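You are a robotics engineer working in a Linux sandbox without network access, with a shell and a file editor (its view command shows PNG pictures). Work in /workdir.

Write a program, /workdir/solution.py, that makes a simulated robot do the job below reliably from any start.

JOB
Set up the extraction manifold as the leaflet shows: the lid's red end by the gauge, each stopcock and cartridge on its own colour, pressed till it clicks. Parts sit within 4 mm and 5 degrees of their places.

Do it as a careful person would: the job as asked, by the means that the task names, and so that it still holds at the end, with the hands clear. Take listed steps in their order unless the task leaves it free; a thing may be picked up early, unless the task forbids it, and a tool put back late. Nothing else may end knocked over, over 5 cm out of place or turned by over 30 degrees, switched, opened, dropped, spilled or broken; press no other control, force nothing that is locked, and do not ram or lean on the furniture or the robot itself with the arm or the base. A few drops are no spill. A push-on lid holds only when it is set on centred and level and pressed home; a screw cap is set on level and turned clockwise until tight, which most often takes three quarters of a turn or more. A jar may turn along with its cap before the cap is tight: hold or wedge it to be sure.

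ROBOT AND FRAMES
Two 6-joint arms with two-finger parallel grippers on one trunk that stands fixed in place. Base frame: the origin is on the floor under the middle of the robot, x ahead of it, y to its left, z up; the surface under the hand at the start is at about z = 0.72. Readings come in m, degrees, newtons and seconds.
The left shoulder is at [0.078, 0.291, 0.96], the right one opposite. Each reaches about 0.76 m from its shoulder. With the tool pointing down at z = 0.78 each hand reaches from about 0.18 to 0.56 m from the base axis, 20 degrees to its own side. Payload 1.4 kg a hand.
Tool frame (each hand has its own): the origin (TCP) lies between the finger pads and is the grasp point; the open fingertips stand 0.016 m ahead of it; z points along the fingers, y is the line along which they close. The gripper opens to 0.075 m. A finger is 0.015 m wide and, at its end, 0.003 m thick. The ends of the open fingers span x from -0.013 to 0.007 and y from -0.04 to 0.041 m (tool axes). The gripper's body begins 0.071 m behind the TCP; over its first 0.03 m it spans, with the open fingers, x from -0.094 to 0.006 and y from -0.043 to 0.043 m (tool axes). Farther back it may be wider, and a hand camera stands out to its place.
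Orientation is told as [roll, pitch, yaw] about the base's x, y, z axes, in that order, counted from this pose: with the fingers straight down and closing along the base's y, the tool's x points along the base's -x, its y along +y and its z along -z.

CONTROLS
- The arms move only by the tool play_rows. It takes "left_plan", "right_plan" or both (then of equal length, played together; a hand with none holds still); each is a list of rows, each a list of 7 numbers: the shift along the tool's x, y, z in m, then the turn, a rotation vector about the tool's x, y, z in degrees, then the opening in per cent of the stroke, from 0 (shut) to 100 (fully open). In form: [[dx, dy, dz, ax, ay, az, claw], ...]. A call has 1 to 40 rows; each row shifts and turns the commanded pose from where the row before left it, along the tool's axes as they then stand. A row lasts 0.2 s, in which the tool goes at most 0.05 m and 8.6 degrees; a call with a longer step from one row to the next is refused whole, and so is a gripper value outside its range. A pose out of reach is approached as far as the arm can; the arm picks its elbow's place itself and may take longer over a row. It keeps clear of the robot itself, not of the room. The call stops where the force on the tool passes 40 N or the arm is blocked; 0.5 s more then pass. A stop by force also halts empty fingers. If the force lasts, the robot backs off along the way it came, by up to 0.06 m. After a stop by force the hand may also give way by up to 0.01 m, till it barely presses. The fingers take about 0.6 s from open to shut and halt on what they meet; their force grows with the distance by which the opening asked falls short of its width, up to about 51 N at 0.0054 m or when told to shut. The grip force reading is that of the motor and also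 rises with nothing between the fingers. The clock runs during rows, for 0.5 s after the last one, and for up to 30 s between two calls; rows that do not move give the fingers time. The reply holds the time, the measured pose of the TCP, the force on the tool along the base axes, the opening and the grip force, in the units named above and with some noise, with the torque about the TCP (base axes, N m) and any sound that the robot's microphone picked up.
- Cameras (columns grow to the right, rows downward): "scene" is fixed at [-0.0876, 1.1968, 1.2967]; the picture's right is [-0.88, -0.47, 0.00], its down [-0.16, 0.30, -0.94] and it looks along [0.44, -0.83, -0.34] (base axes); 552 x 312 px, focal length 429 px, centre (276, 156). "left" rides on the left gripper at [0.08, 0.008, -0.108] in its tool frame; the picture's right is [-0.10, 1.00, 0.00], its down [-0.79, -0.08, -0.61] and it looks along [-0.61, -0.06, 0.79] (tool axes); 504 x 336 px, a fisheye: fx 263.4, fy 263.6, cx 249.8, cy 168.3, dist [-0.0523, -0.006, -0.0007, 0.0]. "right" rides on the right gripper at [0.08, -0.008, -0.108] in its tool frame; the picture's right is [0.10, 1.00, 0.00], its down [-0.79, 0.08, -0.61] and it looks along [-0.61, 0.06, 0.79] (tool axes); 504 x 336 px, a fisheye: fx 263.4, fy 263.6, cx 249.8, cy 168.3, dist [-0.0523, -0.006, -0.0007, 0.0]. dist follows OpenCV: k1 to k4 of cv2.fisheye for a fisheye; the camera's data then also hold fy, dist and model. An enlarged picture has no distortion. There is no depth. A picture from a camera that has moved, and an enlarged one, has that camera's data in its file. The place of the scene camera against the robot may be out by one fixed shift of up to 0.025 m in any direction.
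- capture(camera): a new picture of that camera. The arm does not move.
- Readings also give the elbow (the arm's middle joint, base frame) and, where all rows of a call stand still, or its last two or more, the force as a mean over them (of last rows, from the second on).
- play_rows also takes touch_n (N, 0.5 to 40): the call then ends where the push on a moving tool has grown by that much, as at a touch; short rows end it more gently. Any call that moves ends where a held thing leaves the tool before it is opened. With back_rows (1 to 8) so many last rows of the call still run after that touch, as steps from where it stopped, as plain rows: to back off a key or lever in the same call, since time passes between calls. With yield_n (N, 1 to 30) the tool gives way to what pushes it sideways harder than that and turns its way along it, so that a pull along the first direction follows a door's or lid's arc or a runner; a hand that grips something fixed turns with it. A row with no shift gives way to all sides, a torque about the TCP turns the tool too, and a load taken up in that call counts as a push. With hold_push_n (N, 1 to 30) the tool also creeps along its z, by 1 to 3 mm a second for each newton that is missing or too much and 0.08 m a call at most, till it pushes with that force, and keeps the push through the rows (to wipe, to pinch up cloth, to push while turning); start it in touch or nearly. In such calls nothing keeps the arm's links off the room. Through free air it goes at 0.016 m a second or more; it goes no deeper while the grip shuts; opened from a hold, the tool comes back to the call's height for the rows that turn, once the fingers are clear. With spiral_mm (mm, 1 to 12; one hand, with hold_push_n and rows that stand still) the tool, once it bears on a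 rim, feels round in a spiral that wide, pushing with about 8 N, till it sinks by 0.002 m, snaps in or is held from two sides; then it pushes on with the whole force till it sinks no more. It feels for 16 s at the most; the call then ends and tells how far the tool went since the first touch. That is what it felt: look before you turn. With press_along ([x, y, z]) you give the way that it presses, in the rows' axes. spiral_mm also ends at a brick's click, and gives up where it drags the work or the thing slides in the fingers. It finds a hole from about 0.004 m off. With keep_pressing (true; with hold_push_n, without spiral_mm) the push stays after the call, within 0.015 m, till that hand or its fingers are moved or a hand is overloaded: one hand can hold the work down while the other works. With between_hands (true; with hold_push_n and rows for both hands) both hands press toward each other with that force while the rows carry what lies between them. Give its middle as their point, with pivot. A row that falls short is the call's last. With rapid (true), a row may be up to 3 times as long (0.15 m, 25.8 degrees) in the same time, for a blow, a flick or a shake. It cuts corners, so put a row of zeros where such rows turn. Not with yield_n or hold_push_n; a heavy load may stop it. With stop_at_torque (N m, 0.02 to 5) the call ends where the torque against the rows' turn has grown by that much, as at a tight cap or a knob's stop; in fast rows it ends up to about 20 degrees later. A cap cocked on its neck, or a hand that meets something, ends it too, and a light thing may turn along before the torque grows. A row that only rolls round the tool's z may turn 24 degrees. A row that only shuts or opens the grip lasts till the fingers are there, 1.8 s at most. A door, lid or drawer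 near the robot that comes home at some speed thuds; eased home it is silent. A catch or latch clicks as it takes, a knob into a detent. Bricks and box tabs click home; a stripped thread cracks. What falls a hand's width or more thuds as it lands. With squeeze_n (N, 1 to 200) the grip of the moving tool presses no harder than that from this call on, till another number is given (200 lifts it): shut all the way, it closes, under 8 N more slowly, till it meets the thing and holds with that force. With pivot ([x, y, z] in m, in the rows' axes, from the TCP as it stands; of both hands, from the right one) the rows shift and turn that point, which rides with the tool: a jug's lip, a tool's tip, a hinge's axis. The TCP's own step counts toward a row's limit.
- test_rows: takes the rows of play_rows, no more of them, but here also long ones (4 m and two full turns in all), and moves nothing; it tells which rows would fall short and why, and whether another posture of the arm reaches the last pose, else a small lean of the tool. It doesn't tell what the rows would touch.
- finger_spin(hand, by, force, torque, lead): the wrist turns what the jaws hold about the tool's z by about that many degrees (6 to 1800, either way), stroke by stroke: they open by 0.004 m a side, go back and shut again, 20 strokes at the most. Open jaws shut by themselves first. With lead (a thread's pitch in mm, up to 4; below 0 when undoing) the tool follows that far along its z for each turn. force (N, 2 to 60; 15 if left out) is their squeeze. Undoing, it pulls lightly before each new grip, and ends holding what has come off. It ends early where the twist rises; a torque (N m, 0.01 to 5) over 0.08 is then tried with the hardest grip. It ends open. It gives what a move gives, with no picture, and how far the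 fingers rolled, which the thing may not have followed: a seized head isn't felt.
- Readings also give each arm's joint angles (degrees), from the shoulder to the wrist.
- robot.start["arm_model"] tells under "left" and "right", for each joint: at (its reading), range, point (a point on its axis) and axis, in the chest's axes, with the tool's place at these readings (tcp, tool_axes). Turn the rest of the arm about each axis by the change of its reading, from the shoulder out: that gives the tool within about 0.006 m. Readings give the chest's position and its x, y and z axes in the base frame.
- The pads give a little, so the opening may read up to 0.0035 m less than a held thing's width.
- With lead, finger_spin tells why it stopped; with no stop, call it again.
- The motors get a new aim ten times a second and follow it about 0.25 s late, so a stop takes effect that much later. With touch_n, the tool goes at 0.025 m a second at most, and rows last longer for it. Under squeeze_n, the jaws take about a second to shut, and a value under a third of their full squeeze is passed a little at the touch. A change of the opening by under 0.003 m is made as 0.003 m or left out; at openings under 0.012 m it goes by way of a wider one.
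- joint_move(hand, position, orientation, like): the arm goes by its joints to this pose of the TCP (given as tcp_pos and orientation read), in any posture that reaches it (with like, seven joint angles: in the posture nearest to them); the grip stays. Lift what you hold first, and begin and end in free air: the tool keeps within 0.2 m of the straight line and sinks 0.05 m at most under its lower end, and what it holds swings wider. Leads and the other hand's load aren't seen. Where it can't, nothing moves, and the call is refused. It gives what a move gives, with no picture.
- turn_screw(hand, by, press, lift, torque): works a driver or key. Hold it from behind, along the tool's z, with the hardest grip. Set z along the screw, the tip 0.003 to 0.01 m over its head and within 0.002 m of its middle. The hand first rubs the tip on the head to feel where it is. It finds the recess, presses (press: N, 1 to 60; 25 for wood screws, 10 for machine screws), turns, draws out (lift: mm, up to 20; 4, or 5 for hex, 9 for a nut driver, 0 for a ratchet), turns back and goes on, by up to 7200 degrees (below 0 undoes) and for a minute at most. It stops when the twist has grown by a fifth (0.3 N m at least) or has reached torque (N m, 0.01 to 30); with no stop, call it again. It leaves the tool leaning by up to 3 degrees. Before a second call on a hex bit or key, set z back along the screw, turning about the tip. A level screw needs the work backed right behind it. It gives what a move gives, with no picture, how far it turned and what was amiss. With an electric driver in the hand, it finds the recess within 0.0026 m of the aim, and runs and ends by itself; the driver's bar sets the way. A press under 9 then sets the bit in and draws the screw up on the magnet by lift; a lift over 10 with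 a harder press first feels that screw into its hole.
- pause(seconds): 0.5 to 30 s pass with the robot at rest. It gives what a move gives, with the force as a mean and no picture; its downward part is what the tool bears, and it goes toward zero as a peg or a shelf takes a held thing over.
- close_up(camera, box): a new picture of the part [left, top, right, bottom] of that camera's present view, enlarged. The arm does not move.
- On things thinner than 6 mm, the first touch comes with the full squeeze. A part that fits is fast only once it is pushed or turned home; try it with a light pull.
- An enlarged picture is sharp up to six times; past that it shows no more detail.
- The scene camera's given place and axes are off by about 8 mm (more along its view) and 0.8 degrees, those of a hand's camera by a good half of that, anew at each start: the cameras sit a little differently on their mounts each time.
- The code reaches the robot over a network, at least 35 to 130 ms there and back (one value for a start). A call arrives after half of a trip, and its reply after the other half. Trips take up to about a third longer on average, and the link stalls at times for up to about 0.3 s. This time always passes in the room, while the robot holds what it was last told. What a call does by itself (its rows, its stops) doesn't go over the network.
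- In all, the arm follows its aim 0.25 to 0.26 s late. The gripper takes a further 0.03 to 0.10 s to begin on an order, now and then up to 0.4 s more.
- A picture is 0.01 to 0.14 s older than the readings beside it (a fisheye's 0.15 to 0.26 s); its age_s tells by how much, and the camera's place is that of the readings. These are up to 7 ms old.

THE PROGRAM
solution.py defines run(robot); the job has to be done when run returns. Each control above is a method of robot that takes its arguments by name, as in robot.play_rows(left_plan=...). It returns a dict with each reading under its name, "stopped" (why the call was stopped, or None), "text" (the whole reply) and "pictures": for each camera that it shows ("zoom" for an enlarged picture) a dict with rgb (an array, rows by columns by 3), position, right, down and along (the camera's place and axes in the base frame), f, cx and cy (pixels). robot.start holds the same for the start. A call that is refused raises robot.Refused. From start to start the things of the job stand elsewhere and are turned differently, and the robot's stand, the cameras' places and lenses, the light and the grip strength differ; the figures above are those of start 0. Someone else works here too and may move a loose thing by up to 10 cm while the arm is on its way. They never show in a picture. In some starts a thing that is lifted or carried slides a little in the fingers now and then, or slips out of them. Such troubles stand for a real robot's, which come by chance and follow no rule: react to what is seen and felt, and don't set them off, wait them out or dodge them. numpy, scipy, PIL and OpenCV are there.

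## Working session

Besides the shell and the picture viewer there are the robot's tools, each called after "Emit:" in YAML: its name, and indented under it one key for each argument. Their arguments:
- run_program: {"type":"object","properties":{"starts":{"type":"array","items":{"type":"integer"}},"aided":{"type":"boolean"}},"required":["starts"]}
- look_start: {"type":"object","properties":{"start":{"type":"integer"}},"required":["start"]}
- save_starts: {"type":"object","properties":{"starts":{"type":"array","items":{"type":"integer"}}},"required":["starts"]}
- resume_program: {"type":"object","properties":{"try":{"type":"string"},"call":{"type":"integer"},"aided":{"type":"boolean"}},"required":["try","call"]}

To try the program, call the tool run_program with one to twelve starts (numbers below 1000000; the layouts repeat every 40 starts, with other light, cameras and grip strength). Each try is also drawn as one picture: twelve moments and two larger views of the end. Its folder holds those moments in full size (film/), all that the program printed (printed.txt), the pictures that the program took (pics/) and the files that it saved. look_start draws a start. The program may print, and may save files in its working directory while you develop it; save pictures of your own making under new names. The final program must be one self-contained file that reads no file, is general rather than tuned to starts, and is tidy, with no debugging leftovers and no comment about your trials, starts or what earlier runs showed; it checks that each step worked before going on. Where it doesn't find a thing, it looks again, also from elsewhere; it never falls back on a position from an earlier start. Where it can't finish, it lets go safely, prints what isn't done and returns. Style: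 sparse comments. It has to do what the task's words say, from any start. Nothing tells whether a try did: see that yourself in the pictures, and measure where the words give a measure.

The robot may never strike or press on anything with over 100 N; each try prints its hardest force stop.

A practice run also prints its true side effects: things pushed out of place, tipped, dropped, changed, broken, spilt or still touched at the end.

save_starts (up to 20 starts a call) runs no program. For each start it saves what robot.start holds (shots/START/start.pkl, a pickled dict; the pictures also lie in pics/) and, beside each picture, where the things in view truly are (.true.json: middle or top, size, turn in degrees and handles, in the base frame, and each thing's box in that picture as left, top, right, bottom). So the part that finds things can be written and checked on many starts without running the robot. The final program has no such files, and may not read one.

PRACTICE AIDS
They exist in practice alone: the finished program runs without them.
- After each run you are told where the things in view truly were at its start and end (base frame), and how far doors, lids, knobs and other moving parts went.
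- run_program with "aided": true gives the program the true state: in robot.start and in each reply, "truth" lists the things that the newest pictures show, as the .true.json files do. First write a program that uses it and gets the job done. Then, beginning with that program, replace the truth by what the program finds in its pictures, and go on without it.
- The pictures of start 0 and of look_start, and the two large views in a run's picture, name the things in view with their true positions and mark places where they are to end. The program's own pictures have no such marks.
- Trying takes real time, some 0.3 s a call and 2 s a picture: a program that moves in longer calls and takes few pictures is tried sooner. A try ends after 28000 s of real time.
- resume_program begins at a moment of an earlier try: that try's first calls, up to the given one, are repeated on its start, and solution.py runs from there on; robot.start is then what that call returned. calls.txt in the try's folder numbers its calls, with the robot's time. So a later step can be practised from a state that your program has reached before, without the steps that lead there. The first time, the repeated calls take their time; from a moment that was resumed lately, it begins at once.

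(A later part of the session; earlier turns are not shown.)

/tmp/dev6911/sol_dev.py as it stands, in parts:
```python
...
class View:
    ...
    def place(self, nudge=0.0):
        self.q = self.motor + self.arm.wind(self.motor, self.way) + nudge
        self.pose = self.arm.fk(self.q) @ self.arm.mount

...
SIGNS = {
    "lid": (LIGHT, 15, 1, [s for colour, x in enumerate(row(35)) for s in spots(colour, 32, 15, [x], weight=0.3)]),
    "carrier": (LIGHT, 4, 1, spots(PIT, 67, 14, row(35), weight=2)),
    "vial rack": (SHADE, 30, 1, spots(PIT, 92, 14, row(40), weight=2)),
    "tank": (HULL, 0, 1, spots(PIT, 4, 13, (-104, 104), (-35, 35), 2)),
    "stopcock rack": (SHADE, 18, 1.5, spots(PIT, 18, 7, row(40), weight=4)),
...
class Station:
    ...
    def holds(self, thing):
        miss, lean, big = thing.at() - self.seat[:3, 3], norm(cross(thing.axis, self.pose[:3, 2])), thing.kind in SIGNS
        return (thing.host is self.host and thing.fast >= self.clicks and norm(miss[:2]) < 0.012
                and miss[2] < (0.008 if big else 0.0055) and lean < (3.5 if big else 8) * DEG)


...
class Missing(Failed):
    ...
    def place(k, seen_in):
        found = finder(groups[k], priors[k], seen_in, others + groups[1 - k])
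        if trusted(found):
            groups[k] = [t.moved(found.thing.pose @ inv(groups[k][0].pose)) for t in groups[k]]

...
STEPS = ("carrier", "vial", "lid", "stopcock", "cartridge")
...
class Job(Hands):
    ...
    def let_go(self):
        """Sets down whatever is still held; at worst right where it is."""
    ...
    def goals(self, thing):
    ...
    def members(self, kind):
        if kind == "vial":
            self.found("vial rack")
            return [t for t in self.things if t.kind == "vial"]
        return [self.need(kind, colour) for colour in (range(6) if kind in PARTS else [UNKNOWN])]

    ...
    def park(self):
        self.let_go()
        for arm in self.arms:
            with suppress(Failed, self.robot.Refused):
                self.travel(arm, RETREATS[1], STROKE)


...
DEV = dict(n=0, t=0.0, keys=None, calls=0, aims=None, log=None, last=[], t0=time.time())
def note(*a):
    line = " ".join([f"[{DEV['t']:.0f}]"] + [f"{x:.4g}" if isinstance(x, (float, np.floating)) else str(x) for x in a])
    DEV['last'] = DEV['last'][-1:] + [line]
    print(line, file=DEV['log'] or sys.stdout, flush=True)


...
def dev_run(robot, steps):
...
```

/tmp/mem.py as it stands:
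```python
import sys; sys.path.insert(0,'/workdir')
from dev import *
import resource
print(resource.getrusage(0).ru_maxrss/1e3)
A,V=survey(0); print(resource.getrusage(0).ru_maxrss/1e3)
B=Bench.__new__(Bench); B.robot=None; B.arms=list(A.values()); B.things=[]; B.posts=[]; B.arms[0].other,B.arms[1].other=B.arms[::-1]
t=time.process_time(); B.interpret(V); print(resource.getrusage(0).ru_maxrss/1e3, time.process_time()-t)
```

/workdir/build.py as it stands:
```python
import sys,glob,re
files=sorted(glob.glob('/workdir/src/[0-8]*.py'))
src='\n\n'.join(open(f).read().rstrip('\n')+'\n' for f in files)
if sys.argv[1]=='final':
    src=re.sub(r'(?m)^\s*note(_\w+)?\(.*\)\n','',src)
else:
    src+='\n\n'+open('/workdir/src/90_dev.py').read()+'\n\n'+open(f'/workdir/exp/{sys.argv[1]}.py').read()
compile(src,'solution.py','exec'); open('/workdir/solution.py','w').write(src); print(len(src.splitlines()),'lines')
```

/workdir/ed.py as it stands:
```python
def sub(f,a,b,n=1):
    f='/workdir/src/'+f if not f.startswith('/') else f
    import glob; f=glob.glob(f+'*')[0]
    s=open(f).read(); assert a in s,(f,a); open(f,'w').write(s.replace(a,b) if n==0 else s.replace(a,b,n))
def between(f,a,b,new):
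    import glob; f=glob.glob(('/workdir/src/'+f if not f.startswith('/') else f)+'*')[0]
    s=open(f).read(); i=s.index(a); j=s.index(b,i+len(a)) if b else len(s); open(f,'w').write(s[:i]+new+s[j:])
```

```bash
cd /workdir && cat src/30_view.py | sed -n 60,220p; cat src/50_find.py
```

```text
        mask[:] = 0
        cv2.circle(mask, lens.centre.round().astype(int), int(0.94 * lens.f[0]), 1, -1)
    blocks = [[(x, s * (gap / 2 + y), z) for x, z, thick in FINGER for y in (-0.0004, thick + 0.0015)] for s in (1, -1)]
    blocks.append([(x, y, z) for x in (-0.094, 0.008) for y in (-0.066, 0.066) for z in (-0.052, -0.08)])
    for corners in map(np.array, blocks):
        t = np.linspace(0, 0.5, 4)[:, None, None, None]
        points = (corners * t + corners[:, None] * (1 - t)).reshape(-1, 3)
        pixels = np.clip(lens.project(apply(inv(mount), points)), -5000, 5000)
        cv2.fillConvexPoly(mask, cv2.convexHull(pixels.round().astype(np.int32)), 0)
    return cv2.erode(mask, np.ones((5, 5)), borderValue=0)


class View:
    """A hand camera's picture with the place it was taken from."""

    def __init__(self, picture, arm, other_arm=(np.zeros((0, 3)), np.zeros(0))):
        self.rgb, self.lens, self.arm, self.other_arm = picture["rgb"], Lens(picture), arm, other_arm
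        self.motor, self.way, self.gap = arm.motor, arm.way, arm.gap
        self.place()

    def place(self, nudge=0.0):
        self.q = self.motor + self.arm.wind(self.motor, self.way) + nudge
        self.pose = self.arm.fk(self.q) @ self.arm.mount

    @property
    def eye(self):
        return self.pose[:3, 3]

    def moved(self, change):
        view = copy(self)
        view.pose, view.mask, view.balanced = change @ self.pose, self.mask, self.balanced
        return view

    @cached_property
    def mask(self):
        return hand_mask(self.lens, self.arm.mount, self.gap)

    @cached_property
    def balanced(self):
        """The picture with the bench at about 1 in each channel."""
        rgb = self.rgb.astype(np.float32) / self.arm.cast
        thin = rgb[::4, ::4][self.mask[::4, ::4] > 0]
        plain = thin[np.ptp(thin, axis=1) < 0.12 * thin.max(1)].mean(1)
        return rgb / np.float32(np.clip(np.median(np.r_[plain, 160]), 120, 200))

    def local(self, points):
        return (np.asarray(points) - self.eye) @ self.pose[:3, :3]

    def project(self, points):
        return self.lens.project(self.local(points))

    def rays(self, pixels):
        return self.lens.rays(pixels) @ self.pose[:3, :3].T

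    def sees(self, pixels):
        return sample(self.mask, pixels, cv2.INTER_NEAREST) > 0


def fingertips(views):
    """The pixels of the open fingertips, which stay dark whatever passes behind them."""
    bright = np.sort([v.rgb.max(2) for v in views], 0)[-3].astype(np.float32)
    tips = []
    for u, v in views[0].lens.project(apply(inv(views[0].arm.mount), OPEN_TIPS)).round().astype(int):
        patch = cv2.resize(bright[v - 30:v + 30, u - 30:u + 30], None, fx=4, fy=4, interpolation=cv2.INTER_CUBIC)
        dark = patch < np.percentile(patch, [3, 60]).mean()
        _, labels, stats, _ = cv2.connectedComponentsWithStats(dark.astype(np.uint8))
        top = np.argwhere(labels == 1 + stats[1:, 4].argmax())[:480, ::-1]
        tips.append((top.mean(0) + 0.5) / 4 - 30.5 + (u, v))
    return np.array(tips)


def features(view):
    mask = cv2.erode(hand_mask(view.lens, view.arm.mount, view.gap), np.ones((9, 9)))
    sift = cv2.SIFT_create(900, 3, 0.02, 10, 1.3, cv2.CV_32F, True)
    keys, marks = sift.detectAndCompute(cv2.cvtColor(view.rgb, cv2.COLOR_RGB2GRAY), mask)
    if marks is None:
        return np.zeros((0, 3)), np.zeros((0, 128), np.float32)
    return view.lens.rays([k.pt for k in keys]), np.sqrt(marks / (marks.sum(1, keepdims=True) + 1e-6))


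def match_features(views):
    """Likely matches: two views, the rays in their cameras, and the features' numbers in the first."""
    found, pairs = [features(v) for v in views], []
    for i, j in combinations(range(len(views)), 2):
        (rays_i, marks_i), (rays_j, marks_j) = found[i], found[j]
        base = views[j].eye - views[i].eye
        if min(len(rays_i), len(rays_j)) < 10 or norm(base) < 0.02:
            continue
        alike = marks_i @ marks_j.T
        a, b = np.arange(len(alike)), alike.argmax(1)
        top, mutual = alike[a, b], alike.argmax(0)[b] == a
        alike[a, b] = 0
        distinct = 1 - top < 0.68 * (1 - alike.max(1))
        U, V = rays_i @ views[i].pose[:3, :3].T, rays_j[b] @ views[j].pose[:3, :3].T
        meet = (abs(cross(U, V) @ unit(base)) < 0.2) & ((U - V) @ unit(base) > -0.05)
        a = a[mutual & distinct & meet]
        if len(a) >= 8:
            pairs.append((i, j, rays_i[a], rays_j[b[a]], a))
    return pairs


def calibrate(arms, views):
    """Fits joint offsets and camera mounts so that the rays of matched features meet."""
    pairs = match_features(views)
    mounts = [arm.mount for arm in arms]
    tips = [fingertips([v for v in views if v.arm is arm]) for arm in arms]
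    spread = np.concatenate([OFFSET_SPREAD, MOUNT_SPREAD] * 2 + [WOBBLE] * len(views))
    x = np.zeros(len(spread))
    for scale in np.r_[np.geomspace(0.06, 0.0015, 14), [0.0015] * 5]:
        H, g = np.diag(spread ** -2.0), x / spread ** 2
        for k, arm in enumerate(arms):
            own = slice(12 * k + 6, 12 * k + 12)
            arm.offset = x[12 * k:12 * k + 6].copy()
            arm.mount = mounts[k] @ pose(rot(x[own][3:]), x[own][:3])
            X = apply(inv(arm.mount), OPEN_TIPS)
            slope = arm.lens.slope(X)
            J = np.concatenate([-slope, slope @ skew(X)], -1).reshape(4, 6) / 0.4
            H[own, own] += J.T @ J
            g[own] += J.T @ (arm.lens.project(X) - tips[k]).ravel() / 0.4
        moves = np.zeros((len(views), 6, len(x)))
        for i, v in enumerate(views):
            own, k = slice(24 + 6 * i, 30 + 6 * i), 12 * arms.index(v.arm)
            v.place(x[own])
            moves[i, :, own] = moves[i, :, k:k + 6] = v.arm.jacobian(v.q, v.arm.mount[:3, 3])
            moves[i, :3, k + 6:k + 9] = moves[i, 3:, k + 9:k + 12] = v.pose[:3, :3]
        for i, j, U, V, _ in pairs:
            U, V = U @ views[i].pose[:3, :3].T, V @ views[j].pose[:3, :3].T
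            t, n = views[j].eye - views[i].eye, cross(U, V)
            across = 2 * t - U * (U @ t)[:, None] - V * (V @ t)[:, None]
            size = np.sqrt(across @ t + 1e-6)[:, None]
            miss = (n @ t)[:, None] / size
            by_t = n - miss * across / size
            J = np.hstack([-by_t, cross(U, cross(V, t)), by_t, cross(V, cross(t, U))]) / size
            weight = (scale ** 2 / (scale ** 2 + miss ** 2)) ** 2 / (4 * scale * 0.0015)
            M = np.vstack([moves[i], moves[j]])
            H += M.T @ (J.T @ (J * weight)) @ M
            g += M.T @ (J.T @ (miss * weight))[:, 0]
        x -= np.linalg.solve(H, g)
    return landmarks(views, pairs)


def landmarks(views, pairs):
    """The points on which at least three views agree."""
    guesses = {}
    for i, j, U, V, numbers in pairs:
        U, V = U @ views[i].pose[:3, :3].T, V @ views[j].pose[:3, :3].T
        t, c = views[j].eye - views[i].eye, np.minimum((U * V).sum(1), 0.9999)
        along_u, along_v = (U @ t - c * (V @ t)) / (1 - c * c), (c * (U @ t) - V @ t) / (1 - c * c)
        P = U * along_u[:, None]
        good = (c < 0.985) & (along_u > 0.1) & (along_v > 0.1) & (norm(P - t - V * along_v[:, None]) < 0.002)
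        for number, point in zip(numbers[good], P[good] + views[i].eye):
            guesses.setdefault((i, number), []).append(point)
    points = [np.median(g, 0) for g in guesses.values() if len(g) > 1 and np.ptp(g, axis=0).max() < 0.008]
    return np.array(points).reshape(-1, 3)


def bench_cast(views):
    """The camera's colour cast, from the grey bench."""
    bench = np.stack(np.meshgrid(np.arange(0.3, 0.7, 0.01), np.arange(-0.4, 0.5, 0.01), TABLE), -1).reshape(-1, 3)
    seen = np.concatenate([sample(v.rgb, pixels[v.sees(pixels)]) for v in views for pixels in [v.project(bench)]]) + 1.0
    return np.median(seen / seen.mean(1, keepdims=True), 0).astype(np.float32)
# ---------------------------------------------------------------- finding things

BENCH = ((0.2, -0.66), (0.82, 0.76))
CELL = 0.003
LIGHT, SHADE, PIT, HULL, BRIGHT = range(20, 25)


def spots(cue, z, size, xs, ys=(0,), weight=1.0):
    return [((cue, z, size), x, y, weight / len(xs) / len(ys)) for x in xs for y in ys]


# What gives each big thing away from above: its body (cue, height, weight), and its spots.
SIGNS = {
    "lid": (LIGHT, 15, 1, [s for colour, x in enumerate(row(35)) for s in spots(colour, 32, 15, [x], weight=0.3)]),
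    "carrier": (LIGHT, 4, 1, spots(PIT, 67, 14, row(35), weight=2)),
    "vial rack": (SHADE, 30, 1, spots(PIT, 92, 14, row(40), weight=2)),
    "tank": (HULL, 0, 1, spots(PIT, 4, 13, (-104, 104), (-35, 35), 2)),
    "stopcock rack": (SHADE, 18, 1.5, spots(PIT, 18, 7, row(40), weight=4)),
    "cartridge rack": (SHADE, 25, 1, spots(PIT, 30, 13, row(40), weight=2) + spots(BRIGHT, 56, 8, row(40), weight=0.8)),
}


def slid(image, x, y):
    """The map as it is that far off, in millimetres."""
    move = np.array([[1, 0, -x / CELL / 1000], [0, 1, -y / CELL / 1000]])
    return cv2.warpAffine(image, move, image.shape[::-1], flags=cv2.INTER_NEAREST, borderMode=cv2.BORDER_REPLICATE)


class Overhead:
    """Maps of level planes, as the views show them on average."""

    def __init__(self, views, region, floor=TABLE):
        self.views, self.floor, self.planes, self.maps = views, floor, {}, {}
        self.xy = np.stack(np.meshgrid(*(a + CELL * np.arange((b - a) // (4 * CELL) * 4) for a, b in zip(*region))), -1)

    def plane(self, height):
        if height not in self.planes:
            coarse = cv2.resize(self.xy, None, fx=0.25, fy=0.25)
            P = np.dstack([coarse, np.full(coarse.shape[:2], self.floor + height / 1000)])
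            self.planes[height] = []
            for v in self.views:
                away = norm(P - v.eye)
                weight = np.clip(1.3 - away / 0.6, 0, 1) ** 2 * (v.eye[2] - P[..., 2] > 0.35 * away)
                fine = cv2.resize(np.dstack([v.project(P), weight]).astype(np.float32), None, fx=4, fy=4)
                where = v.sees(fine[..., :2]) & (fine[..., 2] > 0)
                if where.any():
                    self.planes[height].append((where, fine[where, 2], hsv_of(sample(v.balanced, fine[where, :2]))))
        return self.planes[height]

    def map(self, cue, height, size=3):
        key = cue, height, size
        if key not in self.maps:
            self.maps[key] = self._map(*key)
        return self.maps[key]

    def _map(self, cue, height, size):
        if cue == PIT:
            light = self.map(LIGHT, height)
            rim = np.min([slid(light, *size * heading(a)[:2]) for a in np.arange(0, 360, 30) * DEG], 0)
            return cv2.dilate(np.clip(rim - self.map(LIGHT, height, size // 2), 0, 0.4), np.ones((2 + size // 10,) * 2))
        if size > 3:
            return cv2.GaussianBlur(self.map(cue, height), (0, 0), size / 3000 / CELL)
        if cue == HULL:
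            return self.map(GLASS, 4) * self.map(GLASS, 110)
        if cue == BRIGHT:
            return np.max([self.map(colour, height) for colour in range(6)], 0)
        if cue == SHADE:
            return np.clip(-self.map(LIGHT, height), 0, 0.4)
        total, weights = np.zeros((2,) + self.xy.shape[:2], np.float32)
        for where, weight, hsv in self.plane(height):
            total[where] += weight * (np.minimum(hsv[:, 2] * (1 - hsv[:, 1] / 2), 1.5) - 1 if cue == LIGHT else likeness(cue, hsv))
            weights[where] += weight
        return total / (weights + 0.03)

    def peaks(self, score, least):
        tops = (score == cv2.dilate(score, np.ones((7, 7)))) & (score > least)
        return [(s, *xy) for s, xy in zip(score[tops], self.xy[tops])]

    def search(self, kind, count, others):
        """The likeliest places and turns of a big thing, clear of the others."""
        free, found = (self.xy[..., 0] > 0.255).astype(np.float32), []
        cue, height, weight, marks = SIGNS[kind]
        length, width = 1000 * EXTENT[kind][:2]
        body, along = self.map(cue, height, 10), row(length / 6)
        for other in others:
            local = abs((self.xy - other.pose[:2, 3]) @ other.pose[:2, :2])
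            free[(local < np.array(EXTENT[other.kind][:2]) / 2 + 0.008).all(-1)] = 0
        for yaw in np.arange(0, 360 if kind == "lid" else 180, 2) * DEG:
            R = turn(2, yaw)[:2, :2]

            def mean(image, xs, ys):
                return sum(slid(image, *R @ (x, y)) for x in xs for y in ys) / len(xs) / len(ys)

            sides = np.maximum(*(mean(body, along, [s * (width / 2 + 12)]) for s in (1, -1)))
            ends = mean(body, (-length / 2 - 12, length / 2 + 12), [0])
            score = weight * (mean(body, along, (12 - width / 2, width / 2 - 12)) - 0.7 * sides - 0.3 * ends)
            score += sum(share * mean(self.map(*key), [x], [y]) for key, x, y, share in marks)
            score *= mean(free, (-80, 0, 80), [0]) > 0.99
            found += [(*peak, yaw) for peak in self.peaks(score, max(0.6 * score.max(), 0.05))]
        kept = []
        for _, x, y, yaw in sorted(found, reverse=True):
            if len(kept) < count and all(math.hypot(x - a, y - b) > 0.02 or abs(wrap(2 * (yaw - c))) > 0.5 for a, b, c in kept):
                kept.append((x, y, yaw))
        return [flat(x, y, self.floor, yaw) for x, y, yaw in kept]


def best_views(thing, views, count):
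    """The views that show the thing largest and from above."""
    def worth(v):
        points = apply(thing.pose, np.array(list(product((-0.5, 0, 0.5), [0], (0, 1)))) * EXTENT[thing.kind])
        away = v.eye - thing.centre
        return v.sees(v.project(points)).mean() ** 2 * min(v.lens.f[0], 600) / norm(away) * max(unit(away)[2], 0) ** 0.5
    return [v for w, v in sorted(((worth(v), v) for v in views), key=lambda pair: pair[0])[-count:] if w > 50]


def best_fit(guesses, views, others, prior, reach, count=4):
    return best([fit([g], prior(g), best_views(g, views, count), others, reach) for g in guesses])


def on_bench(thing):
    return spread_matrix((0.02, 0.02, 0.003), (0.002, 0.002, 0.2))


def upright(thing):
    return spread_matrix((0.003, 0.003, 0.001), (0.03, 0.03, 1))


def lying(thing):
    return spread_matrix((0.001, 0.01, 0.01), (0.3, 0.01, 0.6), frame_along(thing.axis, EZ))


def find_big(kind, overhead, others):
    guesses = [Thing(kind, place) for place in overhead.search(kind, 5 if "rack" in kind else 2, others)]
    found = best_fit(guesses, overhead.views, others, on_bench, 0.008, 6)
    if found and kind == "tank":
        def gauge_light(tank):
            gauge = apply(tank.pose, GAUGE / 1000)
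            return np.mean([sample(v.balanced, v.project(gauge)).mean() for v in overhead.views if v.sees(v.project(gauge))] + [1])
        tank = min(found.thing, replace(found.thing, pose=found.thing.pose @ flat(0, 0, 0, math.pi)), key=gauge_light)
        found = best_fit([tank], overhead.views, others, on_bench, 0.004, 8)
    return found


def laid(kind, colour, x, y, yaw, roll, floor):
    """A part on its side, with the middle of its colour at x and y."""
    middle, height, slope = LYING[kind]
    R = turn(2, yaw) @ turn(1, math.pi / 2 - slope) @ turn(2, roll + math.pi)
    return Thing(kind, pose(R, (x, y, floor + height) - R[:, 2] * middle), colour)


def find_lying(kinds, colour, overhead, others):
    """Fits of parts to the patches of this colour that no known thing accounts for."""
    patches = overhead.map(AMBER if colour == UNKNOWN else colour, 9)
    found = []
    for _, x, y in sorted(overhead.peaks(cv2.GaussianBlur(patches, (0, 0), 2), 0.3), reverse=True)[:4]:
        near = (norm(overhead.xy - (x, y)) < 0.024) * np.maximum(patches - 0.25, 0)
        points, weights = overhead.xy[near > 0], near[near > 0]
        x, y = np.average(points, 0, weights)
        long = np.linalg.eigh(np.cov(points.T, aweights=weights, ddof=0))[1][:, 1]
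        guesses = [laid(kind, colour, x, y, math.atan2(long[1], long[0]) + flip, roll, overhead.floor) for kind in kinds
                   for flip in (0, math.pi) for roll in ((0.5, 2.6) if kind == "stopcock" else (0,))]
        found.append(best_fit(guesses, overhead.views, others, lying, 0.005, 3))
    return found


def find_standing(kind, colour, overhead, rack, others):
    patches = overhead.map(colour, round(1000 * (SEAT[kind] + LYING[kind][0])) + 4, 6)
    shown = {x: patches.flat[norm(overhead.xy - rack.at(x=x)[:2]).argmin()] for x in row(0.04)}
    guesses = [Thing(kind, rack.pose @ flat(x, 0, SEAT[kind], yaw), colour, rack, SUNK[kind]) for x in shown if shown[x] > 0.25
               for yaw in ((0, math.pi) if kind == "stopcock" else (0,))]
    return [best_fit(guesses, overhead.views, others, upright, 0.003)] if guesses else []
```

```bash
cd /workdir && cat > /tmp/e1.py <<'EOF'
from ed import *
sub('50', "            self.planes[height] = []\n", "            self.planes = dict([*self.planes.items()][-2:] + [(height, [])])\n")
EOF
PYTHONPATH=/workdir python3 /tmp/e1.py && python3 /tmp/mem.py
```

```text
65.728
72.44
210.68 10.169270034
```

```bash
cd /workdir && cat > exp/w.py <<'EOF'
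whole_run = run
plain_move = Job.move


def capped_move(job, thing, shoves, limit):
    DEV['limit'] = min(DEV['t'] + (420 if thing.kind in SIGNS else 300), 2000)
    try:
        return plain_move(job, thing, shoves, limit)
    except TimeoutError:
        print("CAP", thing, round(DEV['t']))
        note("CAP", thing)
        if DEV['t'] > 2000 or thing.kind in SIGNS:
            raise
        DEV['limit'] = DEV['t'] + 100
        job.let_go()
        return True
    finally:
        DEV['limit'] = 2100


Job.move = capped_move


def run(robot):
    def steps(job):
        for kind in STEPS:
            try:
                job.place([t for t in job.members(kind) if not any(g.holds(t) for g in job.goals(t))])
            except Failed as e:
                print("FAILED", e)
                if kind in SIGNS:
                    break
        job.park()
        print("DONE", round(DEV['t']))
    dev_run(robot, steps)
EOF
python3 build.py w && cat mock.py | head -60; cat sm.py
```

```text
2775 lines
# kinematic stand-in for the robot: checks logic and planning only
from dev import *
import sol_dev as M
class Robot:
    class Refused(Exception): pass
    def __init__(s,job):
        s.job=job; s.T={a.side:a.aim_pose.copy() for a in job.arms}; s.t=0; s.pics=0; s.calls=0; s.gap={k:.075 for k in SIDES}; s.text=''
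        s.q={a.side:a.motor.copy() for a in job.arms}; s.rng=np.random.default_rng(0)
    def reply(s):
        r={'stopped':None,'text':s.text,'time_s':s.t}; s.text=''
        for k,q in s.q.items():
            r[k+'_joint angles']=np.insert(q,2,0)/DEG; r[k+'_tcp_pos']=fk(k,q)[:3,3]; r[k+'_finger_gap']=s.gap[k]; r[k+'_ft_force']=np.zeros(3)
        return r
    def play_rows(s,left_plan=None,right_plan=None,**k):
        for a,p in zip(s.job.arms,(left_plan,right_plan)):
            if p:
                assert len(p)<=40
                for r in p:
                    assert norm(r[:3])<=.05 and norm(r[3:6])<=8.6
                    s.T[a.side]=s.T[a.side]@pose(rot(np.array(r[3:6])*DEG),r[:3])
                    aim=ik(a.side,s.T[a.side])[0]; q=s.q[a.side]
                    aim=aim-(a.weight*a.jacobian(q,a.tip)[2]/STIFFNESS if a.weight else 0)
                    F=DRAG+DRAG_PER_NM*abs(gravity_torque(a.side,q))
                    s.q[a.side]=np.where(abs(aim-q)>F+.02*DEG,aim-np.sign(aim-q)*(F-s.rng.random(6)*SCATTER[0]),q)
                    q=s.q[a.side]; low=lambda:apply(a.fk(q+a.wind(q,a.way)),TIP_CORNERS)[:,2].min()-TABLE+.0005
                    if low()<0: q[1]-=low()/a.jacobian(q,PADS)[2,1]
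                if abs(ik(a.side,s.T[a.side])[0]-a.aim).max()>.01 and len(p)<40: M.note('TROUBLE',f'DESYNC {a.side} {(a.aim/DEG).round()} {(ik(a.side,s.T[a.side])[0]/DEG).round()}')
                s.gap[a.side]=p[-1][6]*.00075 or a.width; n=len(p)
        s.t+=.2*n+.6; s.calls+=1; return s.reply()
def job_for(s,quiet=True):
    B=bench(s); J=Job.__new__(Job); J.__dict__.update(B.__dict__)
    for a,q in zip(J.arms,(SURVEY[-1],SURVEY[0])): a.motor=q.copy(); a.aim=q.copy(); a.aim_pose=fk(a.side,q); a.gap=.075; a.adrift=False
    R=J.robot=Robot(J)
    for a in J.arms: a.robot=R
    class V:
        def __init__(v,arm): v.arm=arm; v.pose=np.eye(4)
        def moved(v,c): return v
    def zoom(arm,*a): R.pics+=1; return V(arm)
    J.zoom=zoom
    M.fit_all=lambda groups,priors,views,*a,**k: [Fit(replace(g[0]),np.eye(4),[np.ones(100)],views) for g in groups]; M.best_roll=lambda t,*a:t
    M.note_fit=M.note_checkpoint=M.note_nudge=lambda *a:None
    M.note_reply=lambda r,p:M.DEV.update(t=r['time_s'])
    def search(thing,holes=()): thing.lost=False; M.note('SEARCH')
    J.search=search
    def press(arm,goal,push,at,rows=3):
        if push[2]<-13: R.text='snap'
        return PRESS(arm,goal,0*push,at,rows)
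    M.Arm.press=press
    if quiet: M.note=lambda *a:None
    return J
PRESS=Arm.press
if __name__=='__main__':
    J=job_for(int(sys.argv[1]),False)
    [J.place(J.members(k)[3:4] or J.members(k)) for k in STEPS]; print(J.robot.pics,J.robot.calls,time.process_time())
# one line a thing: python3 sm.py RUN [starts]
import sys,glob,re
run=sys.argv[1]
for d in sorted(glob.glob(f'/workdir/runs/{run}_start*'),key=lambda d:int(re.search(r'start(\d+)',d).group(1))):
    s=re.search(r'start(\d+)',d).group(1)
    if sys.argv[2:] and s not in sys.argv[2:]: continue
    out=[f'S{s}:']; pk=None; last=None
    try: L=open(d+'/log.txt').read().splitlines()
    except: print(s,'no log'); continue
    for l in L:
        m=re.match(r'\[(\d+)\] (\S+) ?(.*)',l)
        if not m:
            if 'Error' in l: out.append(' !!'+l[:80])
            continue
        t,k,r=m.groups(); w=r.split(); x=None
        if k=='==': x=' |'+''.join(a[0] for a in w)+'@'+t
        elif k=='leg': x=f" {w[0][0]}{float(w[3]):.0f}".replace('-0','0')
        elif k=='PECK': x='.'
        elif k=='tilting': x=','
        elif k=='shut': x='^'
        elif k=='SEATED': x='*'
        elif k=='CHECKPOINT': x='OK' if w[0]!='survey' else ''
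        elif k in('TROUBLE','STUCK'): x=' ['+re.sub(r'\[.*|the |\w+ (stopcock|cartridge) |vial |carrier |lid ','',r).strip()[:22]+']'
        elif k.startswith('fit') and w[0]=='search': x='?'
        elif k=='SAYS' and 'snap' not in r and 'so far' not in r: x=' <'+r[:28]+'>'
        elif k=='cpu': x=f' END@{t} cpu{float(w[0]):.0f}'
        if x and not (x==last and len(x)>1): out.append(x)
        if x: last=x
    print(''.join(out)[:int(__import__('os').environ.get('W',900))])
```

```bash
cd /workdir && sed -i 's/if not any(g.holds(t) for g in job.goals(t))\])/if not t.fast and (kind != "cartridge" or job.the("stopcock", t.colour).fast)])/' exp/w.py && python3 build.py w && python3 -c "import solution"
```

```text
2775 lines
```

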